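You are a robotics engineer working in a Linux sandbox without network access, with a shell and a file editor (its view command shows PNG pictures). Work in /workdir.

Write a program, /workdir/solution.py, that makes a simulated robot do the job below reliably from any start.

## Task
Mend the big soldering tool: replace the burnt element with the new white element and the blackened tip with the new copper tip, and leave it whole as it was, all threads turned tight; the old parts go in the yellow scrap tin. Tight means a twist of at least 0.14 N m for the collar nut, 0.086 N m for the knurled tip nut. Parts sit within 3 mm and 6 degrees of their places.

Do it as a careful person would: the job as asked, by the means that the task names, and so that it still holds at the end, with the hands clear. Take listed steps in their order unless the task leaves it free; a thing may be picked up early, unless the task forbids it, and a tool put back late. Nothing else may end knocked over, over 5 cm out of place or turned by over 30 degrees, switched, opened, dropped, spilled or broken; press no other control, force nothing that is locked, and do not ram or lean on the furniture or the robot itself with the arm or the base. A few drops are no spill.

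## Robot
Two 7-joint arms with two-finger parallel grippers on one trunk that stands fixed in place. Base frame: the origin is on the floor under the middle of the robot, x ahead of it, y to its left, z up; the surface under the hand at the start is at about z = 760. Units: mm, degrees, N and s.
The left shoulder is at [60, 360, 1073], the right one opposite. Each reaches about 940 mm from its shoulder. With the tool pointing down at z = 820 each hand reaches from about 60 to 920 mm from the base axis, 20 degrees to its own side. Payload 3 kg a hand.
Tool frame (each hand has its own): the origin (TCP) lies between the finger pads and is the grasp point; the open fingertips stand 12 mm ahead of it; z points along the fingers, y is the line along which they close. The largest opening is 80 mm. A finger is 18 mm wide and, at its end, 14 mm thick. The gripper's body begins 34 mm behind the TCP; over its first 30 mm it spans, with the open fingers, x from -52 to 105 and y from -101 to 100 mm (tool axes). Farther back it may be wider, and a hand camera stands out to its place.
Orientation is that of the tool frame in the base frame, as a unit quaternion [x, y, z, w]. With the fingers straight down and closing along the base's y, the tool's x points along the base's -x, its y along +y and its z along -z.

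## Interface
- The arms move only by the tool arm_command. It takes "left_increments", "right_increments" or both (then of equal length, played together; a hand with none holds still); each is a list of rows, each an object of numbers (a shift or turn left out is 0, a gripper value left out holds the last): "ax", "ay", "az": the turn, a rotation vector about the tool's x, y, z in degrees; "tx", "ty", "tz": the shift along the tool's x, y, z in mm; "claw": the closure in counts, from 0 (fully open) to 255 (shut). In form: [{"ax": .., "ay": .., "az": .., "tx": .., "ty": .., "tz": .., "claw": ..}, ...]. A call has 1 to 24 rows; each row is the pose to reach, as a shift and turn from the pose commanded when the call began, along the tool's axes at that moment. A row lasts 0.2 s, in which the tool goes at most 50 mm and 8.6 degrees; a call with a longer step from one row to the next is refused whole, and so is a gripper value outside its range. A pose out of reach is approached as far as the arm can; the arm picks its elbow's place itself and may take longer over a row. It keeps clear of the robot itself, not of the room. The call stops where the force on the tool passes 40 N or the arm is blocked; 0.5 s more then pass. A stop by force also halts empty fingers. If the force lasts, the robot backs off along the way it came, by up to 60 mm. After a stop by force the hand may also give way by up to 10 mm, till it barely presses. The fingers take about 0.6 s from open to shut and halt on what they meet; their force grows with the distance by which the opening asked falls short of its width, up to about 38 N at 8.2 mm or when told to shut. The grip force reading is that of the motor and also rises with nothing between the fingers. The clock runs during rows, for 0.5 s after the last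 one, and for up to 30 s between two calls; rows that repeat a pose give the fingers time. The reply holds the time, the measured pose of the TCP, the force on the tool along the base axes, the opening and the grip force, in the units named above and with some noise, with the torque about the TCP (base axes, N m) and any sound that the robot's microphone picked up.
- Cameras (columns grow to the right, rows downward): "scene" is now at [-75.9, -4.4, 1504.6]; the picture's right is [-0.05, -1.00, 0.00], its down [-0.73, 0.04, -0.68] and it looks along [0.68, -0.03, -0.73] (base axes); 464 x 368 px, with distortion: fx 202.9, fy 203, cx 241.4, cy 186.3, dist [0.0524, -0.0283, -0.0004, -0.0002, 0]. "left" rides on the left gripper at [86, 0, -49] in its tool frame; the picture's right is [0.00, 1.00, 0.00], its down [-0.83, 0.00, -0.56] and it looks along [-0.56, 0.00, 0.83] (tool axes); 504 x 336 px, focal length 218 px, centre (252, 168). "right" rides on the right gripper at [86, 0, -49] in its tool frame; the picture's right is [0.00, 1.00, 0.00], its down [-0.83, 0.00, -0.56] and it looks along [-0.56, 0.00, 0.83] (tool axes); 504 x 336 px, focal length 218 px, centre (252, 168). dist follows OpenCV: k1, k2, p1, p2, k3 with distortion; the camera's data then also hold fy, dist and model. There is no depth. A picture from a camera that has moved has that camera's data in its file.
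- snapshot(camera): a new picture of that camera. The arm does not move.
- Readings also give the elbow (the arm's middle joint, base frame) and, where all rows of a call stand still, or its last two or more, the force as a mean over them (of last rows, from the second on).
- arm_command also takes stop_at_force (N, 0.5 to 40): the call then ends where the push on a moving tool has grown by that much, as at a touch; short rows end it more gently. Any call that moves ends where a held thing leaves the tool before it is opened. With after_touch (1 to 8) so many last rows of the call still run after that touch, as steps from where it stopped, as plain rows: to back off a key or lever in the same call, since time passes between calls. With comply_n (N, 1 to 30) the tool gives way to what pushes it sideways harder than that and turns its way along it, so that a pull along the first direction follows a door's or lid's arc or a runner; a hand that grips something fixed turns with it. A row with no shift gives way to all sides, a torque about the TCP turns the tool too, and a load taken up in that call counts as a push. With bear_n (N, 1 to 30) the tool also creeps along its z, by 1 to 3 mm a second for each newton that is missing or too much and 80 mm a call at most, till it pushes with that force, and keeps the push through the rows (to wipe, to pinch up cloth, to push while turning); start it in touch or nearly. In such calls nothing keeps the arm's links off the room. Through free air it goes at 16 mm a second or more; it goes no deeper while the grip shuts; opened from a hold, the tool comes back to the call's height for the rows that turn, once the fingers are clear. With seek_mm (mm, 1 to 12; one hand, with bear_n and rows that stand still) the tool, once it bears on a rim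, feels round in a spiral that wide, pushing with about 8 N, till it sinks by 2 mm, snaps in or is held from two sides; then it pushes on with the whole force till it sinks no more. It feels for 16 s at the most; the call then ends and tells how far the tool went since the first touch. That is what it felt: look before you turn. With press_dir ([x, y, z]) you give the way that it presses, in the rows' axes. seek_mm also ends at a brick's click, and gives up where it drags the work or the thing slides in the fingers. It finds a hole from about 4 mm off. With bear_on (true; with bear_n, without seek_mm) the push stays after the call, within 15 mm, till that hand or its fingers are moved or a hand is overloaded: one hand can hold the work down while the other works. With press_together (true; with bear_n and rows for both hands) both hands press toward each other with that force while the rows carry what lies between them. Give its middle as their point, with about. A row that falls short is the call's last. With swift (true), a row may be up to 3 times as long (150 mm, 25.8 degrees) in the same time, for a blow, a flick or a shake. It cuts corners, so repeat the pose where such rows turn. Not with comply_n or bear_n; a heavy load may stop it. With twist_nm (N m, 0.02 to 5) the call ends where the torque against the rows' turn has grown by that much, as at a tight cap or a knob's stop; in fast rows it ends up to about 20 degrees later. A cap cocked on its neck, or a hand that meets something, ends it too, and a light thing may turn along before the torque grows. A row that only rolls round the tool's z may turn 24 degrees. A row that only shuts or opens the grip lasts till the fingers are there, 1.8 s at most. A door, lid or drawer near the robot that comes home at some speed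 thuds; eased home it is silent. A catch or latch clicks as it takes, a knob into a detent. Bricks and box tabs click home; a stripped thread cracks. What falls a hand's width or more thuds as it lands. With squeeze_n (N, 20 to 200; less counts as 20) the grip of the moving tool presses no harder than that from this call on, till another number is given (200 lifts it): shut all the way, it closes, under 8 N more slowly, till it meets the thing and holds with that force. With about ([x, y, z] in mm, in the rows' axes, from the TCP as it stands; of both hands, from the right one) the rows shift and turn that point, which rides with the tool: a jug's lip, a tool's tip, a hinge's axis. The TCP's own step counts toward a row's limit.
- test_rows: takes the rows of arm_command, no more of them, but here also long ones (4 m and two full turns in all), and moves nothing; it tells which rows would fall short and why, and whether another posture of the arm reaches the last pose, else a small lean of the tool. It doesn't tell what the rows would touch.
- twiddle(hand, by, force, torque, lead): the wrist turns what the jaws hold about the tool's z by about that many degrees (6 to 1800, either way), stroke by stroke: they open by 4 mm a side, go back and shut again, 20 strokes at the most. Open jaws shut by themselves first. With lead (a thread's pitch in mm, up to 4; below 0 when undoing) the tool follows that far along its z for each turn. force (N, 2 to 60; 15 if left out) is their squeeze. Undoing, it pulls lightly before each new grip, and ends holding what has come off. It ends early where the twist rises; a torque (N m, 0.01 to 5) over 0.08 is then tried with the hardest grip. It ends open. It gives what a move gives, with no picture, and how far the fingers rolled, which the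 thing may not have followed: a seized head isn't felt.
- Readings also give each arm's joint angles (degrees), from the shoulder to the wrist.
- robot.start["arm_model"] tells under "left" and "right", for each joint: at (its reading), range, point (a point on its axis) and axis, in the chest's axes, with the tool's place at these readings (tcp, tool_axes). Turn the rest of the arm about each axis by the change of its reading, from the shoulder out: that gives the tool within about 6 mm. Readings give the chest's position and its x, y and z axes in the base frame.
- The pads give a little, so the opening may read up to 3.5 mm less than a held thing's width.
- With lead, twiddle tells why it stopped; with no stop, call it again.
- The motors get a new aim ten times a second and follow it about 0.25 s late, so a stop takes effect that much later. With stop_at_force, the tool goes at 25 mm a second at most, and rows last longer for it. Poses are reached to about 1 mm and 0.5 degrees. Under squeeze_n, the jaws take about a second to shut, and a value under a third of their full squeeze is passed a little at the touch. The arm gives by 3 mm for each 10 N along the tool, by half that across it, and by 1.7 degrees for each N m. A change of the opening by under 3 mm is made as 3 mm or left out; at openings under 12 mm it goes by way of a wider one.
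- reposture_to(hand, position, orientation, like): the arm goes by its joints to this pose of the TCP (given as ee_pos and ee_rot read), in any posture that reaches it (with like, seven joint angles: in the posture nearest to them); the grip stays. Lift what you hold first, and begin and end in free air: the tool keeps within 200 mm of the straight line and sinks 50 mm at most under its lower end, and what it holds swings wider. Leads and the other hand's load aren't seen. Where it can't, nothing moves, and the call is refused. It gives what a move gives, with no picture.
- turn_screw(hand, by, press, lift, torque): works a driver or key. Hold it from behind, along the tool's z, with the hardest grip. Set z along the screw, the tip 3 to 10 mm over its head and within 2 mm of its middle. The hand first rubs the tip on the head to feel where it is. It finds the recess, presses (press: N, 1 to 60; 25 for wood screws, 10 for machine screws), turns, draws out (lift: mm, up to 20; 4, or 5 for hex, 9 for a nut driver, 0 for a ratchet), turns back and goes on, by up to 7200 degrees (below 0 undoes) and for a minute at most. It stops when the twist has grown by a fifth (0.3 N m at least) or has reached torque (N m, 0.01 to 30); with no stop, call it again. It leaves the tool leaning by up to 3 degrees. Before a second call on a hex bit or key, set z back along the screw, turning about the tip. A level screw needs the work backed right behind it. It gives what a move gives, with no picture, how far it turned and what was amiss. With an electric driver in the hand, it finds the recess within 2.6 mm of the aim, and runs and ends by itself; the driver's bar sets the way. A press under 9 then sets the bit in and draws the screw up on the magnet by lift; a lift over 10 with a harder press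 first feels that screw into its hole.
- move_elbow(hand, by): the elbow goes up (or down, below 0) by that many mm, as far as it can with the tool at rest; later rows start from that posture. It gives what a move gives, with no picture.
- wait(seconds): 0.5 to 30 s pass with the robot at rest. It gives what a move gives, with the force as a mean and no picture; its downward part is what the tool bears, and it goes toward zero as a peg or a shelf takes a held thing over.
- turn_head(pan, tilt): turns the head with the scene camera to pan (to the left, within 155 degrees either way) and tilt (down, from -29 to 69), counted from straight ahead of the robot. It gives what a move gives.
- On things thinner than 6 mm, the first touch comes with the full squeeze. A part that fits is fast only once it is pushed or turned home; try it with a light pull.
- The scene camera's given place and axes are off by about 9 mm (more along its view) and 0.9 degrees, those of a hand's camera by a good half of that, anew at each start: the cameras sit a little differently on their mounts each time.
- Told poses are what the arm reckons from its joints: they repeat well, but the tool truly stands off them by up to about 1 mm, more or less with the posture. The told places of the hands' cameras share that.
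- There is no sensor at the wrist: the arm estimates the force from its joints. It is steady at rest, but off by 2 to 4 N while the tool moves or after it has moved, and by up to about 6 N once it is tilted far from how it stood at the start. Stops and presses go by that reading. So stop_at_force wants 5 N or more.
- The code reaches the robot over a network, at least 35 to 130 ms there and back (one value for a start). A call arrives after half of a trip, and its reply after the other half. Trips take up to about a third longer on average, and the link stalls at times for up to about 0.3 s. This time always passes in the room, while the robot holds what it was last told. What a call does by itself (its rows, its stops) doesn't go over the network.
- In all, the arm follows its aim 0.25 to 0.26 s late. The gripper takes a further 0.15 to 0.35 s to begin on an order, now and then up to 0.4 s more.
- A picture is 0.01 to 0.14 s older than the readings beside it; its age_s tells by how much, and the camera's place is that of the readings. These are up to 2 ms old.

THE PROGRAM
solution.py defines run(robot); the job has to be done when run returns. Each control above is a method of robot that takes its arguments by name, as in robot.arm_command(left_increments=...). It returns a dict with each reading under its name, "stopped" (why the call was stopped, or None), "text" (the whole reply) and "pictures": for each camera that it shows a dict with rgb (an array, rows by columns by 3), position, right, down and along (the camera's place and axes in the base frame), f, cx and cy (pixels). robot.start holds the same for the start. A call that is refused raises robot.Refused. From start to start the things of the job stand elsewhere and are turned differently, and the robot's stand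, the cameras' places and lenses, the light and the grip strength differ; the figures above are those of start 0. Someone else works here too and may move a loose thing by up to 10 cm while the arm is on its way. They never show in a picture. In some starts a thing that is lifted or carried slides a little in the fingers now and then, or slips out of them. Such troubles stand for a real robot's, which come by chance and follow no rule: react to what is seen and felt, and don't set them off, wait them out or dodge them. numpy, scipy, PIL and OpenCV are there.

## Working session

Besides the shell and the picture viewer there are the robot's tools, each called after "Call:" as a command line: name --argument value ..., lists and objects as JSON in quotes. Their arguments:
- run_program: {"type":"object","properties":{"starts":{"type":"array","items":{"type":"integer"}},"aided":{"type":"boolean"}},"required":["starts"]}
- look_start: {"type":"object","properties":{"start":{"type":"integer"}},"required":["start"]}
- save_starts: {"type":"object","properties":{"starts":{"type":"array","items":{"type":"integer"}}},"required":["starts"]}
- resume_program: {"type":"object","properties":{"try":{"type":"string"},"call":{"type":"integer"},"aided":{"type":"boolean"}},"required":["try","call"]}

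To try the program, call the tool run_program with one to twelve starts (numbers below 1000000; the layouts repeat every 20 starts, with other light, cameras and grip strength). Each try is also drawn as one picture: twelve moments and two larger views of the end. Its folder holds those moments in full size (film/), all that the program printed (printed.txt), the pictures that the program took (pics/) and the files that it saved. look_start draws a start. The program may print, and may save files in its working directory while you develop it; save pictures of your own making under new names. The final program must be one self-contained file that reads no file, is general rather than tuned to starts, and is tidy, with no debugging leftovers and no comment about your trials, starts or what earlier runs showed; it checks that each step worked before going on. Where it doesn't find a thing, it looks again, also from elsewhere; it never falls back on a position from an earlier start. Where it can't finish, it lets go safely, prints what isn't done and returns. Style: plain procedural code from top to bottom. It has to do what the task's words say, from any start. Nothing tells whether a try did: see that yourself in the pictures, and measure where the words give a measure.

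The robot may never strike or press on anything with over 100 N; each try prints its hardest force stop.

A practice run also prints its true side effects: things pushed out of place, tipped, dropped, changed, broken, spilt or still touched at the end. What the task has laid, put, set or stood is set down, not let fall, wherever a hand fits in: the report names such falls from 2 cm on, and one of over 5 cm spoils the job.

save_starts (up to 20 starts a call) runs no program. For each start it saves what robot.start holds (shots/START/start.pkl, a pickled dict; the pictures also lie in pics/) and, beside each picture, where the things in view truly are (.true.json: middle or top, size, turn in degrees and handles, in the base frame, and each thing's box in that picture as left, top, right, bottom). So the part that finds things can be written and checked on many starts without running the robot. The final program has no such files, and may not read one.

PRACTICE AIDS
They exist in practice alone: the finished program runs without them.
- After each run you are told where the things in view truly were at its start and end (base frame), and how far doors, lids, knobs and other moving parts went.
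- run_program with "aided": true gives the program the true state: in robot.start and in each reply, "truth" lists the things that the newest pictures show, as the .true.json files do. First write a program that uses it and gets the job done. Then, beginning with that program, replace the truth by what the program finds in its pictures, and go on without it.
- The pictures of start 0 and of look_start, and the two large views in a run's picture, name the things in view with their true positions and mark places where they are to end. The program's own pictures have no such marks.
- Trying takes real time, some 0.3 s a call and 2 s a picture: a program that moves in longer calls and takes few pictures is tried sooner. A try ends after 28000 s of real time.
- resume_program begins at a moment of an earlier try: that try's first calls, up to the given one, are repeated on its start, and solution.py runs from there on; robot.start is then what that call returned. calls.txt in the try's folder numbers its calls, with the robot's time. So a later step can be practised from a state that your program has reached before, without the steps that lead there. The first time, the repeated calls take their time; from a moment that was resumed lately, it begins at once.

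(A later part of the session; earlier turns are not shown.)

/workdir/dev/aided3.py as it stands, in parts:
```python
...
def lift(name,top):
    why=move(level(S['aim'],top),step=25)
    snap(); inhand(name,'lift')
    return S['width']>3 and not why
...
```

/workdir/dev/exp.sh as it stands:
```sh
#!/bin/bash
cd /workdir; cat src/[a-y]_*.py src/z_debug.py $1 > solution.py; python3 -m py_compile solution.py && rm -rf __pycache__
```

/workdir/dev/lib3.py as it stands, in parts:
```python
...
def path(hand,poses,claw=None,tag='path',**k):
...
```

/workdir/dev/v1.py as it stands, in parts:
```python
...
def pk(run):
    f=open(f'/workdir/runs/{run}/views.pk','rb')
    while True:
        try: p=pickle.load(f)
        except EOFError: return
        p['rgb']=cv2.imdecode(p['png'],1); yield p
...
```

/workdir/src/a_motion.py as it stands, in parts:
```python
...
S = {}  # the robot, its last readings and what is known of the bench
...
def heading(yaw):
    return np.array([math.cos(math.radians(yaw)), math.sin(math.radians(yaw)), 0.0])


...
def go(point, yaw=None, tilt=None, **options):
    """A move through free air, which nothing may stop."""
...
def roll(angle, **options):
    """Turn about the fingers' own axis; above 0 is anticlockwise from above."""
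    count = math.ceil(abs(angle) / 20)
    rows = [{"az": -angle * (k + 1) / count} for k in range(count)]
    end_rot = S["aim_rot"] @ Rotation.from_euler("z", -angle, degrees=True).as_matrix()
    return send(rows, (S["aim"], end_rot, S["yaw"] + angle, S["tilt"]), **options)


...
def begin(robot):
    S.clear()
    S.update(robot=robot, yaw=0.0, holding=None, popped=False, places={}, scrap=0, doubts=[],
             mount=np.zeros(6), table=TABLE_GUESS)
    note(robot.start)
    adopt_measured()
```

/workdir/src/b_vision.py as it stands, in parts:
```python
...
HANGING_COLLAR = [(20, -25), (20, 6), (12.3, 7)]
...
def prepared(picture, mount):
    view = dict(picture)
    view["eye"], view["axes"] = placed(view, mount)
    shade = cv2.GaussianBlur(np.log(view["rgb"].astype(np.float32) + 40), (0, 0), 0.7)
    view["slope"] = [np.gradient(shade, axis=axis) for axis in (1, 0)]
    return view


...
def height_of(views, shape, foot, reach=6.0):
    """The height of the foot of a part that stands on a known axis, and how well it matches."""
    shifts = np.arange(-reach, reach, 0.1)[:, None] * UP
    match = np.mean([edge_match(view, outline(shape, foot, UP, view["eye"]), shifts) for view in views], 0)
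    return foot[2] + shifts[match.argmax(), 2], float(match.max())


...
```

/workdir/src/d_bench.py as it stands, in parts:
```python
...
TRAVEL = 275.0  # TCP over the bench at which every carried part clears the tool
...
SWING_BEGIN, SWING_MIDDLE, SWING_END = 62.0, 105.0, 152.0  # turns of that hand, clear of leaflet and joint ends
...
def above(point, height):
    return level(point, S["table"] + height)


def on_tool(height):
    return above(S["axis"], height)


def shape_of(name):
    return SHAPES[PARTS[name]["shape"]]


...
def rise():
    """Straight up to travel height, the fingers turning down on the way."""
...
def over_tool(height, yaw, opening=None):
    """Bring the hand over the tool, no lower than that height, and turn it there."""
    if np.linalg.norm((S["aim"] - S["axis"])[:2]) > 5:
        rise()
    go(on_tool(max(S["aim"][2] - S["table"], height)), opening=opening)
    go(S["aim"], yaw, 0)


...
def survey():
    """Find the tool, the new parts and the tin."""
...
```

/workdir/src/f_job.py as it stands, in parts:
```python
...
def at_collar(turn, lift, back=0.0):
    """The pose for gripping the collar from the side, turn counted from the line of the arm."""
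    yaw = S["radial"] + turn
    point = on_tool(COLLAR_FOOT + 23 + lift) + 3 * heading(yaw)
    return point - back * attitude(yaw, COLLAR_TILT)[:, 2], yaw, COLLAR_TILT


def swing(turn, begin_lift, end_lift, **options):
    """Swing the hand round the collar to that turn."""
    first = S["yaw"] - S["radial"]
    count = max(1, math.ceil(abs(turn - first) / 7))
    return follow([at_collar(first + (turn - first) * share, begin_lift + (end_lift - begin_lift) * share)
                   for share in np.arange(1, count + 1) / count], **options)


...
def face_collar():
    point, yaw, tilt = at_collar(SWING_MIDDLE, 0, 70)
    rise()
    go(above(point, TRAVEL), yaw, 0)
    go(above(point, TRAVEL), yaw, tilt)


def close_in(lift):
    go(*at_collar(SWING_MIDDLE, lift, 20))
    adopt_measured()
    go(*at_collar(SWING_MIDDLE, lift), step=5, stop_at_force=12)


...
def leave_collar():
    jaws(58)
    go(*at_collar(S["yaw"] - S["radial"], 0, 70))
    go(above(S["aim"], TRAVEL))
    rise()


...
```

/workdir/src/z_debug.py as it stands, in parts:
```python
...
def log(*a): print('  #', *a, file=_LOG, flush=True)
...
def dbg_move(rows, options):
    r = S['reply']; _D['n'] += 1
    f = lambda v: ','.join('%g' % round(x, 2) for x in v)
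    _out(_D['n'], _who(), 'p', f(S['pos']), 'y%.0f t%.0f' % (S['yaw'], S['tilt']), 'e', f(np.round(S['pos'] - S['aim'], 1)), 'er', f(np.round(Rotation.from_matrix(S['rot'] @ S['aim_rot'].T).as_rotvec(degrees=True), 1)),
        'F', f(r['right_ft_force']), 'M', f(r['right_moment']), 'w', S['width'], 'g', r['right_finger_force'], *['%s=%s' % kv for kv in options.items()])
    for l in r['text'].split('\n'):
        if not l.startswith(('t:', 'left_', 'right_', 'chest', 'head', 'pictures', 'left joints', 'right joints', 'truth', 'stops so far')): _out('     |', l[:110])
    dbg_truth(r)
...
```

```bash
cd /workdir && sed -n 753,800p runs/034_start45/log.txt | cut -c1-190; grep -n "SURVEY" runs/034_start*/log.txt | cut -c1-220; sed -n 250,268p runs/034_start45/log.txt | cut -c1-190
```

```text
  # STEP put back the sleeve
482 rise<find_again<take p 531.3,-35.3,1033.5 y-10 t0 e 0.5,-0.8,-0.4 er -0.1,-0.2,-0.3 F -0.5,-1.9,0.8 M 0.25,-0.08,-0.07 w 24.5 g 0.0
483 find_again<take<transfer p 435.6,-95.5,1033.5 y80 t0 e 0.1,-0.2,-0.4 er -0.3,-0.2,0.1 F 1,-1,-0.5 M 0.09,-0.01,0.07 w 27.3 g 0.1
484 look<find_again<take p 436.3,-95.6,870.5 y80 t0 e 0.8,-0.3,-0.4 er -0.2,-0.1,-0.1 F -1.3,-1.2,0.4 M 0.08,-0.02,0 w 27.3 g 0.1
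485 snap right look<find_again<take
  # HIGH sleeve [ 0.8  2.3 -0.8] 0.43 870.9451413589622 80.24963351993605 -9.750366480063946
486 find_again<take<transfer p 436,-95.5,870.8 y-10 t0 e 0.5,-0.2,-0.1 er -0,-0.1,-0.5 F 0.1,-0.1,-2.3 M 0.04,0.03,0.06 w 27.3 g 0.0
487 look<find_again<take p 437,-93.8,812.6 y-10 t0 e 0.7,-0.8,-0.3 er -0.1,0,-0.1 F -0.8,0.3,-1.4 M 0.05,-0.24,0.24 w 27.3 g 0.0
488 snap right look<find_again<take
  # CLOSE sleeve [436.  -94.2 759.1] [0.5 1.1 0.2] 0.41 true [-1.  -0.8  0.9] yaw 57 tilt 0
489 settle<take<transfer p 436.9,-95.3,796.6 y-10 t0 e 0.9,-1.1,-0.3 er -0.2,0,-0.2 F -1.5,-0.2,-0.7 M -0.03,-0.21,0.15 w 27.3 g 0.0
490 settle<take<transfer p 435.6,-93.6,796.7 y-10 t0 e -0.4,0.6,-0.2 er -0.2,0,-0.1 F -0.2,0.4,-1.6 M -0.01,-0.06,0.07 w 27.3 g 0.1
491 settle<take<transfer p 436.6,-94.6,797.9 y-10 t0 e 0.6,-0.4,1 er 0.2,-0,0.1 F -0.4,-1.5,-1 M 0.03,-0.12,0.01 w 27.3 g 0.0
492 settle<take<transfer p 436,-94.8,796.3 y-10 t0 e -0,-0.6,-0.6 er 0.2,-0,0.1 F -0.6,-0.3,-1.6 M -0.11,-0.1,0.05 w 27.3 g 0.0
493 take<transfer<run p 436.2,-94.5,774.1 y-10 t0 e 0.2,-0.3,-0.8 er 0.2,0.1,0.1 F -0.7,0.2,0.3 M 0,-0.14,-0.03 w 27.3 g 0.0 stop_at_force=8
494 jaws<take<transfer p 436.2,-94.3,774.3 y-10 t0 e 0.2,-0.1,-0.6 er 0,0.1,0.1 F -0.7,0,-0.1 M 0.01,-0.16,0.02 w 13.3 g 0.0
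     | stopped in row 1 (right hand): the force on the tool passed its limit at 40 N (the readings are from after the
      T sleeve:435,-94,760-778/57/0
  # MISSED sleeve None 13.3
495 jaws<take<transfer p 436.1,-94.4,774.3 y-10 t0 e 0.1,-0.2,-0.6 er 0.1,0.1,0.1 F -1,0.1,-0.2 M -0.01,-0.18,0.02 w 27.3 g 0.1
496 rise<take<transfer p 435.2,-94.9,1033.5 y-10 t0 e -0.8,-0.7,-0.4 er 0.1,-0,0.1 F -0.9,-0.7,-0.5 M 0.01,-0.12,-0.1 w 27.3 g 0.0
497 find_again<take<transfer p 435.9,-94.9,1033.3 y80 t0 e -0.1,-0.7,-0.6 er 0.4,0.2,0.6 F -0.3,-1.1,0 M 0.1,-0.17,0.14 w 27.3 g 0.2
498 look<find_again<take p 436.7,-95,870.8 y80 t0 e 0.7,-0.8,-0.1 er 0.2,0.1,0.3 F -0.7,-1.5,-1.1 M 0.11,-0.12,0.2 w 27.3 g 0.0
499 snap right look<find_again<take
  # HIGH sleeve [-0.8  1.3  0.1] 0.41 870.9451413589622 80.24963351993605 -9.750366480063946
500 find_again<take<transfer p 435.7,-95,870.4 y-10 t0 e -0.3,-0.8,-0.5 er 0.3,-0.1,-0 F -0.7,0.3,-1.7 M -0.19,-0.28,-0.04 w 27.3 g 0.0
501 look<find_again<take p 435.3,-93.4,811.8 y-10 t0 e 0.1,-0.5,-1.1 er 0.3,-0.1,0.2 F -1.6,-1.2,-1.4 M 0.08,0.02,0.05 w 27.3 g 0.0
502 snap right look<find_again<take
  # CLOSE sleeve [435.3 -93.1 759.6] [-0.7  1.1  0.7] 0.40 true [-0.3 -0.9  0.4] yaw 57 tilt 0
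503 settle<take<transfer p 435,-93.3,795.9 y-10 t0 e -0.3,-0.2,-1 er 0.2,-0,0.2 F -1.7,-0.1,0.8 M -0.01,-0.22,0.12 w 27.3 g 0.0
504 settle<take<transfer p 435.6,-93.2,796.9 y-10 t0 e 0.3,-0.1,-0 er 0.2,-0,-0.2 F -2.1,-0.6,0.5 M 0.09,-0.22,0.02 w 27.3 g 0.1
505 take<transfer<run p 436.1,-93.8,775.5 y-10 t0 e 0.8,-0.7,0.6 er 0.2,-0,-0.2 F 0.2,-2.1,0.1 M 0.29,-0.22,0.17 w 27.3 g 0.2 stop_at_force=8
506 jaws<take<transfer p 436.1,-93.8,775.5 y-10 t0 e 0.8,-0.7,0.6 er -0.2,-0.2,-0.2 F -0.4,-2,0.2 M 0.22,-0.24,0.17 w 10.5 g 21.8
  # HELD sleeve grip [ 0.9  0.  16.5] true-est [ 0.2 -0.3 -1.1] tilt 0
507 take<transfer<run p 435.8,-93.8,781.3 y-10 t0 e 0.5,-0.7,0.4 er -0.2,-0.2,-0.2 F -0.8,-0.3,-0.8 M 0.11,-0.2,0.1 w 10.5 g 22.0 stop_at_force=15
      T sleeve:435,-94,766-784/57/0
508 take<transfer<run p 436,-93.2,815.2 y-10 t0 e 0.7,-0.1,0.3 er -0.4,-0.1,-0.1 F -0.2,-1.2,-1.6 M 0.23,-0.02,0.03 w 10.5 g 22.0 stop_at_force=15
      T sleeve:435,-93,800-818/57/0
509 take<transfer<run p 435.4,-93.6,1034.6 y-10 t0 e 0.1,-0.5,0.7 er -0.2,0.1,-0.1 F -1,-1,-1.6 M 0.19,-0.25,-0.02 w 10.5 g 21.6
      T sleeve:435,-93,1019-1037/57/0
510 build_in<transfer<run p 531.4,-35.2,1034.2 y-10 t0 e 0.6,-0.7,0.3 er -0.1,0.2,-0.1 F 0,-0.8,-1.1 M 0.02,-0.21,-0.01 w 10.5 g 21.7
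      T sleeve:531,-35,1019-1037/57/0
511 look<check_hold<build_in p 531.2,-35.4,1033.8 y-10 t0 e 0.4,-0.9,-0.1 er -0.2,0.1,-0.1 F -0.1,-0.3,-1.2 M -0.03,-0.21,-0.01 w 10.5 g 21.9
      T sleeve:531,-35,1018-1036/57/0
512 snap right look<check_hold<build_in
  # HOLD sleeve -1.2 0.25
  # HELD sleeve look [ 0.9  0.  16.5] true-est [-0.7  0.4 -0.8] tilt 0
513 lower<feel_in<build_in p 532.1,-35.2,1033.9 y-10 t0 e 0.4,-0.5,-0 er -0.2,0.1,-0.1 F -1.5,0.3,-0.2 M -0.1,-0.38,-0.01 w 10.5 g 21.8
runs/034_start40/log.txt:37:  # SURVEY [-2.1 -1.6  3.8 -0.2 -0.7  0.5] table 761.0 axis [ 565.2 -142.4  850.5] nut 927.7 ahead -44.8 leaflet 107.4 [533.2 -54.4 761. ] 56 0.79
runs/034_start45/log.txt:37:  # SURVEY [-0.5  0.3  0.4 -0.9  0.2 -0.2] table 758.9 axis [530.8 -34.5 850.1] nut 927.7 ahead -44.8 leaflet 107.0 [524.8  75.5 758.9] 4 0.81
runs/034_start47/log.txt:37:  # SURVEY [-2.7 -4.2  1.1  0.5 -0.1 -0.2] table 759.7 axis [ 564.8 -142.4  849.7] nut 927.6 ahead -44.8 leaflet 107.2 [630.8  19.6 759.7] 44 0.75
runs/034_start48/log.txt:37:  # SURVEY [-6.7 -2.2 -1.9  0.4 -0.  -0.3] table 760.2 axis [ 449.2 -150.6  850.1] nut 928.5 ahead -0.1 leaflet 106.4 [419.2  51.4 760.2] 88 0.48
  # HELD sleeve look [-0.1 -0.  15.7] true-est [-0.1 -0.2  7.1] tilt 2
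180 lower<park<transfer p 436,-95.7,1033.8 y-10 t0 e 0.5,-0.7,-0.1 er -0.1,0.4,-0.1 F -0.1,-0.9,-1.6 M 0.04,-0.11,-0.14 w 10.5 g 21.7
181 lower<park<transfer p 434.4,-95.9,795.1 y-10 t0 e -1.1,-0.9,0.5 er -0.1,0.4,-0.1 F 0,0,1.2 M 0.07,-0.09,0.07 w 10.5 g 22.1
      T sleeve:434,-96,772-791/58/2
182 settle<lower<park p 436.3,-95.3,782.6 y-10 t0 e 0.8,-0.3,0 er -0,-0.1,0.3 F -2.2,0,-0.4 M 0.04,-0.2,-0.01 w 10.5 g 22.0
      T sleeve:436,-95,760-778/58/1
183 settle<lower<park p 435.5,-94.3,782.5 y-10 t0 e 0,0.7,-0.1 er -0,-0.1,-0.1 F -1.5,0.1,-1.9 M 0.03,-0.18,-0.01 w 10.5 g 22.6
      T sleeve:435,-94,760-778/58/1
184 settle<lower<park p 435.3,-95.4,782.3 y-10 t0 e -0.2,-0.4,-0.3 er -0,-0.1,-0.1 F -1.3,0.1,-1.9 M 0.03,-0.19,0.04 w 10.5 g 22.2
      T sleeve:435,-95,760-778/58/1
185 settle<lower<park p 435.4,-95.3,782.2 y-10 t0 e -0.1,-0.3,-0.4 er -0,-0.1,-0.1 F -1.3,-0.1,-2 M 0.04,-0.2,0.05 w 10.5 g 22.0
186 lower<park<transfer p 435.4,-95.3,782.2 y-10 t0 e -0.1,-0.3,0 er -0,-0.1,-0.1 F -1.3,0.1,-2.3 M 0.06,-0.21,0.04 w 10.5 g 21.9 stop_at_force=6
     | stopped in row 4 (right hand): the force on the tool changed by as much as was asked; the commanded pose now l
      T sleeve:435,-95,760-778/57/1
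  # HELD sleeve down 7.6 [-0.1 -0.  15.7] true-est [0.6 0.2 6.5] tilt 1
187 jaws<release<park p 435.4,-95.3,782.2 y-10 t0 e -0.1,-0.3,0 er -0,-0.1,-0.1 F -1.4,0,-2.2 M 0.06,-0.23,0.04 w 26.6 g 0.1
      T sleeve:435,-95,760-778/57/0
188 rise<park<transfer p 435.9,-95,1033.6 y-10 t0 e 0.4,0,-0.3 er 0,0.2,-0 F -1.4,-1.4,-0.6 M 0.18,-0.23,0.16 w 26.6 g 0.0
  # STEP scrap the blackened tip
```

```bash
cd /workdir && sed -n 228,251p runs/034_start45/log.txt | cut -c1-190; grep -h "HOLD\|HELD.* look" runs/034_start*/log.txt | paste - - | awk '{print}' | sed 's/  # //g' | cut -c1-130; cat dev/lib.py dev/v1.py
```

```text
  # STEP take off the sleeve
167 over_tool<take<transfer p 531.2,-34,1034 y-10 t0 e 0.4,0.5,0.1 er -0.1,0.1,-0.1 F -0.2,1,-1.5 M -0.34,-0.07,0.03 w 27.3 g 0.1
168 over_tool<take<transfer p 531.1,-33.9,1033.4 y-10 t0 e 0.3,0.6,-0.5 er -0,-0.1,-0.1 F -0.2,-0.6,-1.2 M -0.21,-0.06,0.07 w 27.3 g 0.0
169 settle<take<transfer p 530.9,-33.9,977.4 y-10 t0 e 0.1,0.6,0.5 er -0,-0.1,-0.1 F -0.6,-0.6,-1.5 M 0.08,-0.18,0.16 w 27.3 g 0.1
170 settle<take<transfer p 530.9,-34.3,976.5 y-10 t0 e 0.1,0.2,-0.4 er 0,0,-0.1 F -0.5,-0.5,-1.2 M 0.08,-0.23,0.06 w 27.3 g 0.0
171 settle<take<transfer p 531,-34.3,976.6 y-10 t0 e 0.2,0.2,-0.3 er -0,-0.1,-0.1 F -0.6,-0.6,-1.2 M 0.1,-0.24,0.07 w 27.3 g 0.1
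172 take<transfer<run p 530.7,-34.4,954.7 y-10 t0 e -0.1,0.1,-0.2 er -0,-0.1,-0.1 F -1.1,-0.3,-1.3 M 0.08,-0.11,0.05 w 27.3 g 0.0 stop_at_force=8
173 jaws<take<transfer p 530.8,-34.4,954.6 y-10 t0 e 0,0.1,-0.3 er -0.1,0.4,-0.1 F -1,0.3,-1.3 M -0.02,-0.08,0.03 w 10.5 g 21.9
      T sleeve:531,-35,940-958/55/0
  # HELD sleeve grip [-0.1 -0.  15.7] true-est [-0.3 -0.5 -1.1] tilt 0
174 take<transfer<run p 530.7,-34.5,960.8 y-10 t0 e -0.1,0,-0.1 er -0.1,0.4,-0.1 F -1,2.2,-2.4 M -0.2,-0.15,-0.04 w 10.5 g 22.4 stop_at_force=15
      T sleeve:531,-35,946-964/55/0
175 take<transfer<run p 531,-34.7,994.4 y-10 t0 e 0.2,-0.2,-0.5 er -0.1,0.4,-0.1 F -1.6,-1.1,-2.1 M 0.22,-0.34,-0.07 w 10.5 g 21.7 stop_at_force=15
      T sleeve:531,-35,972-990/58/2
176 take<transfer<run p 531,-34.5,1034.1 y-10 t0 e 0.2,0,0.2 er -0.1,0.4,-0.1 F -0.6,0.8,-0.9 M -0.1,-0.03,0.02 w 10.5 g 22.0
      T sleeve:530,-34,1011-1030/58/2
177 park<transfer<run p 435.5,-96.1,1033.6 y-10 t0 e -0.1,-1.1,-0.3 er -0.1,0.4,-0.1 F 0.1,-0.5,-1.5 M 0,-0.1,-0.13 w 10.5 g 22.0
      T sleeve:435,-96,1011-1029/58/2
178 look<check_hold<park p 436,-95.7,1033.8 y-10 t0 e 0.4,-0.7,-0.1 er -0.1,0.4,-0.1 F -0.1,-0.4,-1.8 M 0,-0.1,-0.13 w 10.5 g 22.0
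      T sleeve:436,-96,1011-1030/58/2
179 snap right look<check_hold<park
  # HOLD sleeve 7.2 0.17
  # HELD sleeve look [-0.1 -0.  15.7] true-est [-0.1 -0.2  7.1] tilt 2
180 lower<park<transfer p 436,-95.7,1033.8 y-10 t0 e 0.5,-0.7,-0.1 er -0.1,0.4,-0.1 F -0.1,-0.9,-1.6 M 0.04,-0.11,-0.14 w 10.5 g 21.7
HOLD tip nut 0.1 0.30	HELD tip nut look [ 0.2 -0.  21. ] true-est [-0.1 -0.5  0.6] tilt 0
HOLD sleeve 0.1 0.32	HELD sleeve look [ 0.3  0.  16.6] true-est [-0.1 -0.6  1.1] tilt 0
HOLD barrel 0.2 0.28	HELD barrel look [ 0.4 -0.  57.9] true-est [ 0.4 -0.7  0.5] tilt 0
HOLD spacer 0.8 0.31	HELD spacer look [-0.5 -0.  24.3] true-est [ 0.2 -0.   0.7] tilt 0
HOLD new element -3.1 0.07	HELD new element look [ 1.  -0.  55.1] true-est [-0.9 -0.8  0.9] tilt 0
HOLD spacer -0.3 0.21	HELD spacer look [ 0.3  0.  23.8] true-est [-0.7 -0.6  1.2] tilt 1
HOLD barrel 0.2 0.38	HELD barrel look [ 0.1  0.  57.8] true-est [-0.2  0.5  0.9] tilt 0
HOLD new tip -1.3 0.15	HELD new tip look [-0. -0. 37.] true-est [-0.4 -0.5 -1.1] tilt 0
HOLD sleeve 1.1 0.25	HELD sleeve look [-0.6  0.  15.5] true-est [0.1 0.2 1. ] tilt 0
HOLD tip nut 1.0 0.28	HELD tip nut look [-0.4 -0.  20.3] true-est [-0.5  0.1  1. ] tilt 0
HOLD head 0.7 0.27	HELD head look [ 0.4  0.  72.6] true-est [-0.3  0.3  0.5] tilt 1
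HOLD head 1.2 0.29	HELD head look [ 0.2  0.  73.2] true-est [-0.4  1.1  1.3] tilt 1
HOLD tip nut -0.7 0.20	HELD tip nut look [-0.2 -0.  20.4] true-est [-0.2  0.3 -0.2] tilt 0
HOLD sleeve 7.2 0.17	HELD sleeve look [-0.1 -0.  15.7] true-est [-0.1 -0.2  7.1] tilt 2
HOLD barrel -0.7 0.31	HELD barrel look [ 0.5 -0.  57.7] true-est [-0.2 -0.2 -1.1] tilt 0
HOLD spacer -0.9 0.28	HELD spacer look [ 0.4 -0.  23.2] true-est [-0.5 -0.5 -1.3] tilt 0
HOLD new element -0.1 0.08	HELD new element look [-0.6 -0.  55.3] true-est [ 1.  -0.2 -0.6] tilt 0
HOLD spacer -0.4 0.25	HELD spacer look [-0.7  0.  23.6] true-est [-0.1  0.4 -1. ] tilt 0
HOLD barrel -0.8 0.27	HELD barrel look [ 0.4 -0.  57.9] true-est [-1.1  0.4 -1.6] tilt 0
HOLD new tip -1.7 0.11	HELD new tip look [-0.6 -0.  37.1] true-est [ 0.   0.2 -2.2] tilt 1
HOLD sleeve -1.2 0.25	HELD sleeve look [ 0.9  0.  16.5] true-est [-0.7  0.4 -0.8] tilt 0
HOLD tip nut -1.0 0.27	HELD tip nut look [-0.2 -0.  21.2] true-est [ 0.4 -0.3 -0.8] tilt 2
HOLD head -0.8 0.19	HELD head look [ 0.3  0.  73.3] true-est [ 0.   0.7 -1. ] tilt 0
HOLD head -0.4 0.27	HELD head look [ 0.  -0.  73.1] true-est [ 0.1 -1.  -1.2] tilt 1
HOLD head -0.6 0.26	HELD head look [ 0.4 -0.  73. ] true-est [ 0.8 -0.8 -1.6] tilt 1
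HOLD head -0.7 0.28	HELD head look [ 0.4  0.  73. ] true-est [ 0.2 -0.6 -0.7] tilt 1
HOLD tip nut 0.3 0.26	HELD tip nut look [-0.2 -0.  21.1] true-est [-0.5 -0.3  0.1] tilt 0
HOLD sleeve 1.4 0.33	HELD sleeve look [-0.2 -0.  15.5] true-est [-0.1  0.6  0.4] tilt 0
HOLD barrel 0.5 0.35	HELD barrel look [-0.2  0.  57.7] true-est [-0.5  0.7 -0.4] tilt 1
HOLD spacer 0.3 0.38	HELD spacer look [-0.2 -0.  22.8] true-est [-0.5  0.4 -0.1] tilt 0
HOLD new element -1.7 0.27	HELD new element look [-0.7 -0.  55.2] true-est [-0.5 -0.  -1. ] tilt 0
HOLD spacer -0.1 0.24	HELD spacer look [-0.2  0.  23.7] true-est [-0.8  0.4 -0.1] tilt 0
HOLD barrel 0.2 0.38	HELD barrel look [-0.2  0.  58.5] true-est [-1.   0.8  0.2] tilt 0
HOLD new tip -1.0 0.27	HELD new tip look [-0.5 -0.  36.8] true-est [ 0.  -0.4 -1.6] tilt 0
HOLD sleeve 0.4 0.39	HELD sleeve look [-0.2 -0.  15.9] true-est [-0.7 -0.1 -0.2] tilt 0
HOLD tip nut -0.4 0.32	HELD tip nut look [ 0.4  0.  20.4] true-est [-1.2 -0.2 -1. ] tilt 0
HOLD head 0.8 0.28	HELD head look [-0.  -0.  73.4] true-est [-1.1  0.7  0.1] tilt 0
HOLD head 0.0 0.30	HELD head look [ 0.2  0.  73.2] true-est [-0.9  0.7 -0.8] tilt 1
HOLD tip nut 0.5 0.45	HELD tip nut look [-0.1 -0.  20.3] true-est [ 0.3 -0.1  0.3] tilt 0
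HOLD sleeve 0.4 0.40	HELD sleeve look [-0.5 -0.  15.7] true-est [-0.5 -0.   0.8] tilt 0
HOLD barrel 0.9 0.39	HELD barrel look [ 0.3 -0.  57.7] true-est [-0.3 -0.   0.2] tilt 0
HOLD spacer 0.0 0.44	HELD spacer look [ 0.  -0.  24.6] true-est [-0.4 -0.2  0. ] tilt 0
HOLD new element -0.9 0.29	HELD new element look [-0.5  0.  54.6] true-est [ 0.1 -0.1  0.6] tilt 0
HOLD spacer 0.0 0.44	HELD spacer look [ 0.4  0.  24.1] true-est [-1.4 -0.7  0.3] tilt 0
HOLD barrel -0.7 0.40	HELD barrel look [ 0.1  0.  58.3] true-est [-1.9 -0.3 -0.4] tilt 0
HOLD new tip -0.3 0.33	HELD new tip look [ 0.1 -0.  36.6] true-est [-1.1 -0.4 -0.5] tilt 0
HOLD sleeve -0.1 0.38	HELD sleeve look [ 0.2 -0.  15.5] true-est [-1.5 -0.7  0.5] tilt 0
HOLD tip nut -0.4 0.46	HELD tip nut look [-0.2  0.  20.7] true-est [-1.5 -0.6  0.8] tilt 0
HOLD head -0.3 0.35	HELD head look [-0.2  0.  72.8] true-est [-1.3  0.1  0.3] tilt 0
HOLD head -0.7 0.33	HELD head look [ 0.3 -0.  73.7] true-est [-2.   0.2  0.4] tilt 1
import sys,re,os,time
sys.path.insert(0,'/workdir/dev')
from vload import views as calviews,STARTS,mont,runpic,pickle,glob,json
for _f in sorted(glob.glob('/workdir/src/[a-c]_*.py')): exec(open(_f).read())
np.set_printoptions(precision=2,suppress=True,linewidth=200)
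def runviews(run):
    "hand pictures of an aided run with the truth at that time"
    T={};out=[];pend=None
    for l in open(f'/workdir/runs/{run}/log.txt'):
        if l.startswith('      T '):
            for m in re.finditer(r'(\S+):(-?\d+),(-?\d+),(-?\d+)-(-?\d+)/(-?\d+)/(-?\d+)',l): T[m[1]]=tuple(map(int,m.groups()[1:]))
            if pend is not None: pend['truth']=dict(T)
            pend=None
        elif ' snap right' in l: pend=dict(truth=dict(T),last=last); out.append(pend)
        elif re.match(r'\d+ \S+ p ',l): last=l.strip(); pend=None
    ns=sorted(int(os.path.basename(f)[:3]) for f in glob.glob(f'/workdir/runs/{run}/pics/*_right.png'))[1:]
    return [dict(runpic(run,n),n=n,**o) for n,o in zip(ns,out)]
def draw(view,shape,foot,axis=UP,k=5,half=45,col=(255,0,0)):
    pts,_=outline(shape,foot,axis,view['eye']); q=project(view,pts); c=np.round((q.min(0)+q.max(0))/2).astype(int)
    im=cv2.copyMakeBorder(view['rgb'],200,200,200,200,0)[c[1]+200-half:c[1]+200+half,c[0]+200-half:c[0]+200+half]
    im=cv2.resize(im,None,fx=k,fy=k,interpolation=cv2.INTER_CUBIC)
    for p in q: cv2.circle(im,tuple(np.round((p-c+half+.5)*k-.5).astype(int).tolist()),1,col,-1)
    return im[::-1,::-1].copy()
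from lib import *
import collections
def pk(run):
    f=open(f'/workdir/runs/{run}/views.pk','rb')
    while True:
        try: p=pickle.load(f)
        except EOFError: return
        p['rgb']=cv2.imdecode(p['png'],1); yield p
def tin_filling(view, tin, yaw):
    spots = grid(50, 2.0)
    spots = spots[np.abs(spots[:, 1]) <= 28]
    floor = tin + 8 * UP + spots[:, :1] * heading(yaw) + spots[:, 1:2] * heading(yaw + 90)
    y = sample(yellowness(view), project(view, floor[None]))[0]
    return 4 * np.sum(y < 0.5 * np.percentile(y, 75)), round(float(np.percentile(y,75)),2)
if __name__=='__main__':
  D=collections.defaultdict(list)
  for d in sorted(glob.glob('/workdir/runs/02[45]*')):
    run=os.path.basename(d); o=[]
    for p in pk(run):
        s=p['S']
        if 'check_hold' in p['who']:
            v=prepared(p,s['mount']); n=s['holding']
            sh={'barrel':HANGING_BARREL,'new element':SHAPES['element'],'new tip':SHAPES['tip']}.get(n) or SHAPES[n]
            ft=s['pos']+s['rot']@s['held foot']
            z,m=height_of([v],sh,ft,14); z0,m0=height_of([v],sh,ft,2)
            D[n].append('%.1f/%.2f'%(z-ft[2],m)+('' if abs(z-ft[2])<2 else '(%.2f)'%m0))
        if 'find_tin' in p['who']:
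            v=prepared(p,s['mount']); t,y,m=spot_tin([v],level(s['tin'],s['table']),130); o.append((tin_filling(v,t,y),round(m,2)))
    print(run,*o)
  for k,v in D.items(): print(k,*v)
```

```bash
cd /workdir
cat > dev/v2.py <<'E'
from v1 import *
import lib
for _f in sorted(glob.glob('/workdir/src/d_*.py')): exec(open(_f).read())
D=collections.defaultdict(list)
NM = {'tip nut':'knurled tip nut','sleeve':'tip sleeve','old tip':'blackened tip','barrel':'steel barrel','spacer':'ceramic spacer','old element':'burnt element','new element':'white element','new tip':'copper tip','collar':'collar nut','head':'steel barrel'}
for d in sorted(glob.glob('/workdir/runs/02[45]*')+glob.glob('/workdir/runs/03[4-9]*')):
    run=os.path.basename(d)
    for p in pk(run):
        s=p['S']
        if 'check_hold' in p['who']:
            v=prepared(p,s['mount']); n=s['holding']
            sh=shape_of(n)
            if n in ('barrel','head'): sh=HANGING_COLLAR+sh[3:]
            ft=s['pos']+s['rot']@s['held foot']
            z,m=height_of([v],sh,ft,14); z0,m0=height_of([v],sh,ft,2)
            t=p['truth'].get(NM[n]); true=t['foot_top_z'][0]-ft[2] if t else np.nan
            if abs(z-ft[2])>2 or abs(true)>3: D[n].append('%.1f/%.2f(%.2f) true %.1f |'%(z-ft[2],m,m0,true))
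            else: D[n].append('.')
for k,v in D.items(): print(k,*v)
E
cd dev && python3 v2.py
```

```text
tip nut . . . . . . . . . . . . . . . . . . . . . . . . .
sleeve . . . . . . . . . . . . . . . . . . . -7.2/0.17(0.01) true -7.1 | . . . . .
barrel . . . . . . . . . . . . . . . . . . . . . . . . .
spacer . . . . . . . . . . . . . . . . . . . . . . . . . .
new element . . -5.8/0.19(0.12) true 2.9 | . . . . 2.5/0.10(0.10) true -1.5 | 3.1/0.07(0.06) true -0.9 | . . .
new tip . . . . . . . . . . .
head . . . . . . . . . .
```

```bash
cd /workdir && python3 - <<'E'
s=open('src/z_debug.py').read()
s=s.replace("""'w', S['width'], 'g', r['right_finger_force'], *[""","""'w', S['width'], 'g', r['right_finger_force'], 'J', f(np.round(r['right_joint angles'])), *[""")
open('src/z_debug.py','w').write(s)
E
cat dev/exp.sh; cat > dev/exp5.py <<'E'

def run(robot):
    begin(robot); survey()
    def J(tag): log('J', tag, np.round(S['reply']['right_joint angles']), np.round(S['reply']['right_elbow']))
    for k in range(3):
        J('over')
        face_collar(); J('face')
        go(*at_collar(SWING_MIDDLE, 0, 70), opening=58); close_in(0); J('in')
        for _ in range(2):
            a = swing(SWING_BEGIN, 0, 0); J('begin %s' % a)
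            a = swing(SWING_END, 0, 0); J('end %s' % a)
        try: leave_collar()
        except GiveUp as e: print(e); break
        J('left')
        over_tool(260, S['usual yaw']); J('back')
        foot = on_tool(0) - 60 * heading(S['ahead']) - 130 * heading(S['ahead'] + 90)
        go(above(foot, TRAVEL), S['usual yaw'] + 90); go(above(foot, 112)); go(above(foot, 112), S['usual yaw']); rise(); J('park')
        foot = S['places']['new tip']
        go(above(foot, TRAVEL), S['usual yaw'] + 90); go(above(foot, 175)); go(above(foot, 175), S['usual yaw']); rise(); J('rack')
        over_tool(250, S['radial'] + 160)
        for _ in range(3): roll(-180); roll(180)
        J('rolled')
    go(np.array([450.0, -420.0, 1220.0]), 0, 0); J('home')
    t = robot.reposture_to(hand='right', position=list(map(float, S['pos'])), orientation=S['reply']['right_ee_rot'], like=[0, -20, 0, 120, 0, 80, 0])
    print(t['text'][:900])
E
dev/exp.sh dev/exp5.py
```

```text
#!/bin/bash
cd /workdir; cat src/[a-y]_*.py src/z_debug.py $1 > solution.py; python3 -m py_compile solution.py && rm -rf __pycache__
```

Call:
run_program --starts '[40,48,43,46]' --aided true

```text
start 40: the program ran to its end; ended at 287 s after 134 calls; force stops 0; side effects: none; picture: runs/035_start40/film.png
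truly, at the start (base frame, mm): steel barrel middle [566.0, -142.0, 907.0], turned -135.0 degrees; vented heat shield middle [566.0, -142.0, 894.0], turned -135.0 degrees; copper tip middle [686.0, -64.0, 790.0], turned 45.0 degrees; tip sleeve middle [566.0, -142.0, 949.0], turned -135.0 degrees; white element middle [658.0, -92.0, 793.0], turned 45.0 degrees; collar nut middle [566.0, -142.0, 867.0], turned -135.0 degrees; knurled tip nut middle [566.0, -142.0, 936.0], turned -135.0 degrees; blackened tip middle [566.0, -142.0, 951.0], turned -135.0 degrees; scrap top [534.0, -53.0, 764.0], turned 58.0 degrees; dispenser cold tap lever middle [902.0, -89.0, 1021.0], turned to -0.0 degrees (shut 0.0, open 25.0); dispenser hot tap lever middle [980.0, -12.0, 1021.0], turned to -0.0 degrees (shut 0.0, open 25.0); yellow scrap tin middle [534.0, -53.0, 771.0], turned 58.0 degrees
truly, at the end (base frame, mm): steel barrel middle [566.0, -142.0, 907.0], turned -135.0 degrees; vented heat shield middle [566.0, -142.0, 894.0], turned -135.0 degrees; copper tip middle [686.0, -64.0, 790.0], turned 45.0 degrees; tip sleeve middle [566.0, -142.0, 949.0], turned -135.0 degrees; white element middle [658.0, -92.0, 793.0], turned 45.0 degrees; collar nut middle [566.0, -142.0, 867.0], turned -135.0 degrees; knurled tip nut middle [566.0, -142.0, 936.0], turned -135.0 degrees; blackened tip middle [566.0, -142.0, 951.0], turned -135.0 degrees; scrap top [534.0, -53.0, 764.0], turned 58.0 degrees
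truly, parts that move: dispenser cold tap lever turns from 0 (shut) to 25 (open) degrees: -0 at the start, -0 to -0 on the way, -0 at the end; dispenser hot tap lever turns from 0 (shut) to 25 (open) degrees: -0 at the start, -0 to -0 on the way, -0 at the end
t: 287.2
left_ee_pos: [399.6, 400.1, 1200.0]
left_ee_rot: [0.001, 1.0, 0.0, 0.0]
left_ft_force: [0.5, -1.3, 1.2]
left_moment: [0.16, 0.0, -0.05]
left_gripper_width: 80.0
left_finger_force: 0.1
left_joint angles: [2.8, -39.8, -6.9, 136.0, -4.5, 83.6, -2.1]
left_elbow: [-78.9, 376.8, 1367.9]
right_ee_pos: [451.1, -419.5, 1220.2]
right_ee_rot: [0.002, 1.0, -0.001, -0.001]
right_ft_force: [0.3, -0.8, 0.7]
right_moment: [0.07, 0.06, 0.19]
right_gripper_width: 58.0
right_finger_force: 0.2
right_joint angles: [-2.8, -29.5, -4.5, 125.9, -2.4, 83.6, -6.2]
right_elbow: [-24.0, -362.1, 1389.0]
chest position: [-0.0, 0.0, 1073.0]
chest axes: [[1.0, 0.0, 0.0], [0.0, 1.0, 0.0], [0.0, 0.0, 1.0]]
head pan, tilt: [-15.2, 35.8]

start 48: the program ran to its end; ended at 266 s after 131 calls; force stops 0; side effects: none; picture: runs/035_start48/film.png
truly, at the start (base frame, mm): steel barrel middle [450.0, -150.0, 907.0], turned -90.0 degrees; vented heat shield middle [450.0, -150.0, 894.0], turned -90.0 degrees; copper tip middle [480.0, -10.0, 790.0], turned 90.0 degrees; tip sleeve middle [450.0, -150.0, 949.0], turned -90.0 degrees; white element middle [480.0, -50.0, 793.0], turned 90.0 degrees; collar nut middle [450.0, -150.0, 867.0], turned -90.0 degrees; knurled tip nut middle [450.0, -150.0, 936.0], turned -90.0 degrees; blackened tip middle [450.0, -150.0, 951.0], turned -90.0 degrees; scrap top [421.0, 60.0, 764.0], turned 89.0 degrees; dispenser cold tap lever middle [651.0, 125.0, 1021.0], turned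 to -0.0 degrees (shut 0.0, open 25.0); dispenser hot tap lever middle [651.0, 235.0, 1021.0], turned to -0.0 degrees (shut 0.0, open 25.0); white water dispenser middle [768.0, 180.0, 1056.0], turned 90.0 degrees; soldering tool leaflet middle [654.0, -177.0, 888.0], turned -90.0 degrees
truly, at the end (base frame, mm): steel barrel middle [450.0, -150.0, 907.0], turned -90.0 degrees; vented heat shield middle [450.0, -150.0, 894.0], turned -90.0 degrees; copper tip middle [480.0, -10.0, 790.0], turned 90.0 degrees; tip sleeve middle [450.0, -150.0, 949.0], turned -90.0 degrees; white element middle [480.0, -50.0, 793.0], turned 90.0 degrees; collar nut middle [450.0, -150.0, 867.0], turned -90.0 degrees; knurled tip nut middle [450.0, -150.0, 936.0], turned -90.0 degrees; blackened tip middle [450.0, -150.0, 951.0], turned -90.0 degrees; scrap top [421.0, 60.0, 764.0], turned 89.0 degrees; dispenser hot tap lever middle [651.0, 235.0, 1021.0], turned to -0.0 degrees (shut 0.0, open 25.0); dispenser cold tap lever middle [651.0, 125.0, 1021.0], turned to -0.0 degrees (shut 0.0, open 25.0)
truly, parts that move: dispenser cold tap lever turns from 0 (shut) to 25 (open) degrees: -0 at the start, -0 to -0 on the way, -0 at the end; dispenser hot tap lever turns from 0 (shut) to 25 (open) degrees: -0 at the start, -0 to -0 on the way, -0 at the end
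t: 265.9
left_ee_pos: [399.5, 399.9, 1199.6]
left_ee_rot: [0.0, 1.0, 0.0, 0.0]
left_ft_force: [0.1, -0.7, 1.3]
left_moment: [0.08, -0.02, 0.03]
left_gripper_width: 79.9
left_finger_force: 0.0
left_joint angles: [8.6, -40.4, -11.1, 136.0, -7.2, 83.8, 0.9]
left_elbow: [-79.0, 397.0, 1366.1]
right_ee_pos: [449.6, -419.1, 1221.3]
right_ee_rot: [-0.002, 1.0, -0.002, 0.002]
right_ft_force: [-0.1, 0.8, 0.5]
right_moment: [-0.18, 0.08, -0.06]
right_gripper_width: 58.0
right_finger_force: 0.1
right_joint angles: [-2.7, -30.0, -4.5, 126.2, -2.5, 83.4, -6.4]
right_elbow: [-27.0, -362.0, 1387.9]
chest position: [-0.1, -0.1, 1073.0]
chest axes: [[1.0, 0.0, 0.0], [0.0, 1.0, 0.0], [0.0, 0.0, 1.0]]
head pan, tilt: [4.9, 49.9]

start 43: the program ran to its end; ended at 279 s after 134 calls; force stops 0; side effects: none; picture: runs/035_start43/film.png
truly, at the start (base frame, mm): steel barrel middle [636.0, -141.0, 907.0], turned -135.0 degrees; vented heat shield middle [636.0, -141.0, 894.0], turned -135.0 degrees; copper tip middle [757.0, -64.0, 790.0], turned 45.0 degrees; tip sleeve middle [636.0, -141.0, 949.0], turned -135.0 degrees; white element middle [728.0, -92.0, 793.0], turned 45.0 degrees; collar nut middle [636.0, -141.0, 867.0], turned -135.0 degrees; knurled tip nut middle [636.0, -141.0, 936.0], turned -135.0 degrees; blackened tip middle [636.0, -141.0, 951.0], turned -135.0 degrees; scrap top [701.0, 20.0, 764.0], turned -135.0 degrees; soldering tool leaflet middle [761.0, -305.0, 888.0], turned -135.0 degrees
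truly, at the end (base frame, mm): steel barrel middle [636.0, -141.0, 907.0], turned -135.0 degrees; vented heat shield middle [636.0, -141.0, 894.0], turned -135.0 degrees; copper tip middle [757.0, -64.0, 790.0], turned 45.0 degrees; tip sleeve middle [636.0, -141.0, 949.0], turned -135.0 degrees; white element middle [728.0, -92.0, 793.0], turned 45.0 degrees; collar nut middle [636.0, -141.0, 867.0], turned -135.0 degrees; knurled tip nut middle [636.0, -141.0, 936.0], turned -135.0 degrees; blackened tip middle [636.0, -141.0, 951.0], turned -135.0 degrees; scrap top [701.0, 20.0, 764.0], turned -135.0 degrees
truly, parts that move: dispenser cold tap lever turns from 0 (shut) to 25 (open) degrees: -0 at the start, -0 to -0 on the way, -0 at the end; dispenser hot tap lever turns from 0 (shut) to 25 (open) degrees: -0 at the start, -0 to -0 on the way, -0 at the end
t: 279.2
left_ee_pos: [400.2, 399.9, 1200.2]
left_ee_rot: [0.0, 1.0, 0.0, 0.0]
left_ft_force: [0.3, 3.0, 1.8]
left_moment: [-0.26, 0.15, 0.13]
left_gripper_width: 80.0
left_finger_force: 0.0
left_joint angles: [1.9, -39.7, -6.3, 136.0, -4.0, 83.5, -2.5]
left_elbow: [-78.1, 374.0, 1369.0]
right_ee_pos: [451.0, -421.0, 1220.9]
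right_ee_rot: [0.002, 1.0, 0.001, 0.001]
right_ft_force: [-1.1, 0.7, 0.0]
right_moment: [-0.02, -0.14, 0.0]
right_gripper_width: 58.0
right_finger_force: 0.0
right_joint angles: [-2.8, -29.5, -4.7, 125.9, -2.2, 83.5, -6.5]
right_elbow: [-23.9, -363.1, 1387.9]
chest position: [-0.0, -0.2, 1072.9]
chest axes: [[1.0, 0.0, 0.0], [0.0, 1.0, 0.0], [0.0, 0.0, 1.0]]
head pan, tilt: [-0.7, 41.9]

start 46: the program crashed; ended at 223 s after 112 calls; force stops 0; side effects: none; picture: runs/035_start46/film.png
truly, at the start (base frame, mm): steel barrel middle [495.0, -71.0, 907.0], turned -135.0 degrees; vented heat shield middle [495.0, -71.0, 894.0], turned -135.0 degrees; copper tip middle [615.0, 7.0, 790.0], turned 45.0 degrees; tip sleeve middle [495.0, -71.0, 949.0], turned -135.0 degrees; white element middle [587.0, -21.0, 793.0], turned 45.0 degrees; collar nut middle [495.0, -71.0, 867.0], turned -135.0 degrees; knurled tip nut middle [495.0, -71.0, 936.0], turned -135.0 degrees; blackened tip middle [495.0, -71.0, 951.0], turned -135.0 degrees; scrap top [523.0, 60.0, 764.0], turned -14.0 degrees; dispenser cold tap lever middle [832.0, -18.0, 1021.0], turned to -0.0 degrees (shut 0.0, open 25.0); soldering tool leaflet middle [612.0, -230.0, 888.0], turned -136.0 degrees; dispenser hot tap lever middle [909.0, 59.0, 1021.0], turned to -0.0 degrees (shut 0.0, open 25.0); yellow scrap tin middle [523.0, 60.0, 771.0], turned -14.0 degrees
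truly, at the end (base frame, mm): vented heat shield middle [495.0, -71.0, 894.0], turned -135.0 degrees; copper tip middle [615.0, 7.0, 790.0], turned 45.0 degrees; tip sleeve middle [495.0, -71.0, 949.0], turned -135.0 degrees; white element middle [587.0, -21.0, 793.0], turned 45.0 degrees; collar nut middle [495.0, -71.0, 867.0], turned -135.0 degrees; knurled tip nut middle [495.0, -71.0, 936.0], turned -135.0 degrees; blackened tip middle [495.0, -71.0, 951.0], turned -135.0 degrees; scrap top [523.0, 60.0, 764.0], turned -14.0 degrees; soldering tool leaflet middle [612.0, -230.0, 888.0], turned -136.0 degrees; yellow scrap tin middle [523.0, 60.0, 771.0], turned -14.0 degrees; dispenser cold tap lever middle [832.0, -18.0, 1021.0], turned to -0.0 degrees (shut 0.0, open 25.0)
truly, parts that move: dispenser cold tap lever turns from 0 (shut) to 25 (open) degrees: -0 at the start, -0 to -0 on the way, -0 at the end; dispenser hot tap lever turns from 0 (shut) to 25 (open) degrees: -0 at the start, -0 to -0 on the way, -0 at the end
a move was stopped: out of reach
Traceback (most recent call last):
  File "solution.py", line 1240, in run
    go(np.array([450.0, -420.0, 1220.0]), 0, 0); J('home')
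    ~~^^^^^^^^^^^^^^^^^^^^^^^^^^^^^^^^^^^^^^^^^
  File "solution.py", line 143, in go
    raise GiveUp(f"a move was stopped: {why}")
<run_path>.GiveUp: a move was stopped: out of reach
```

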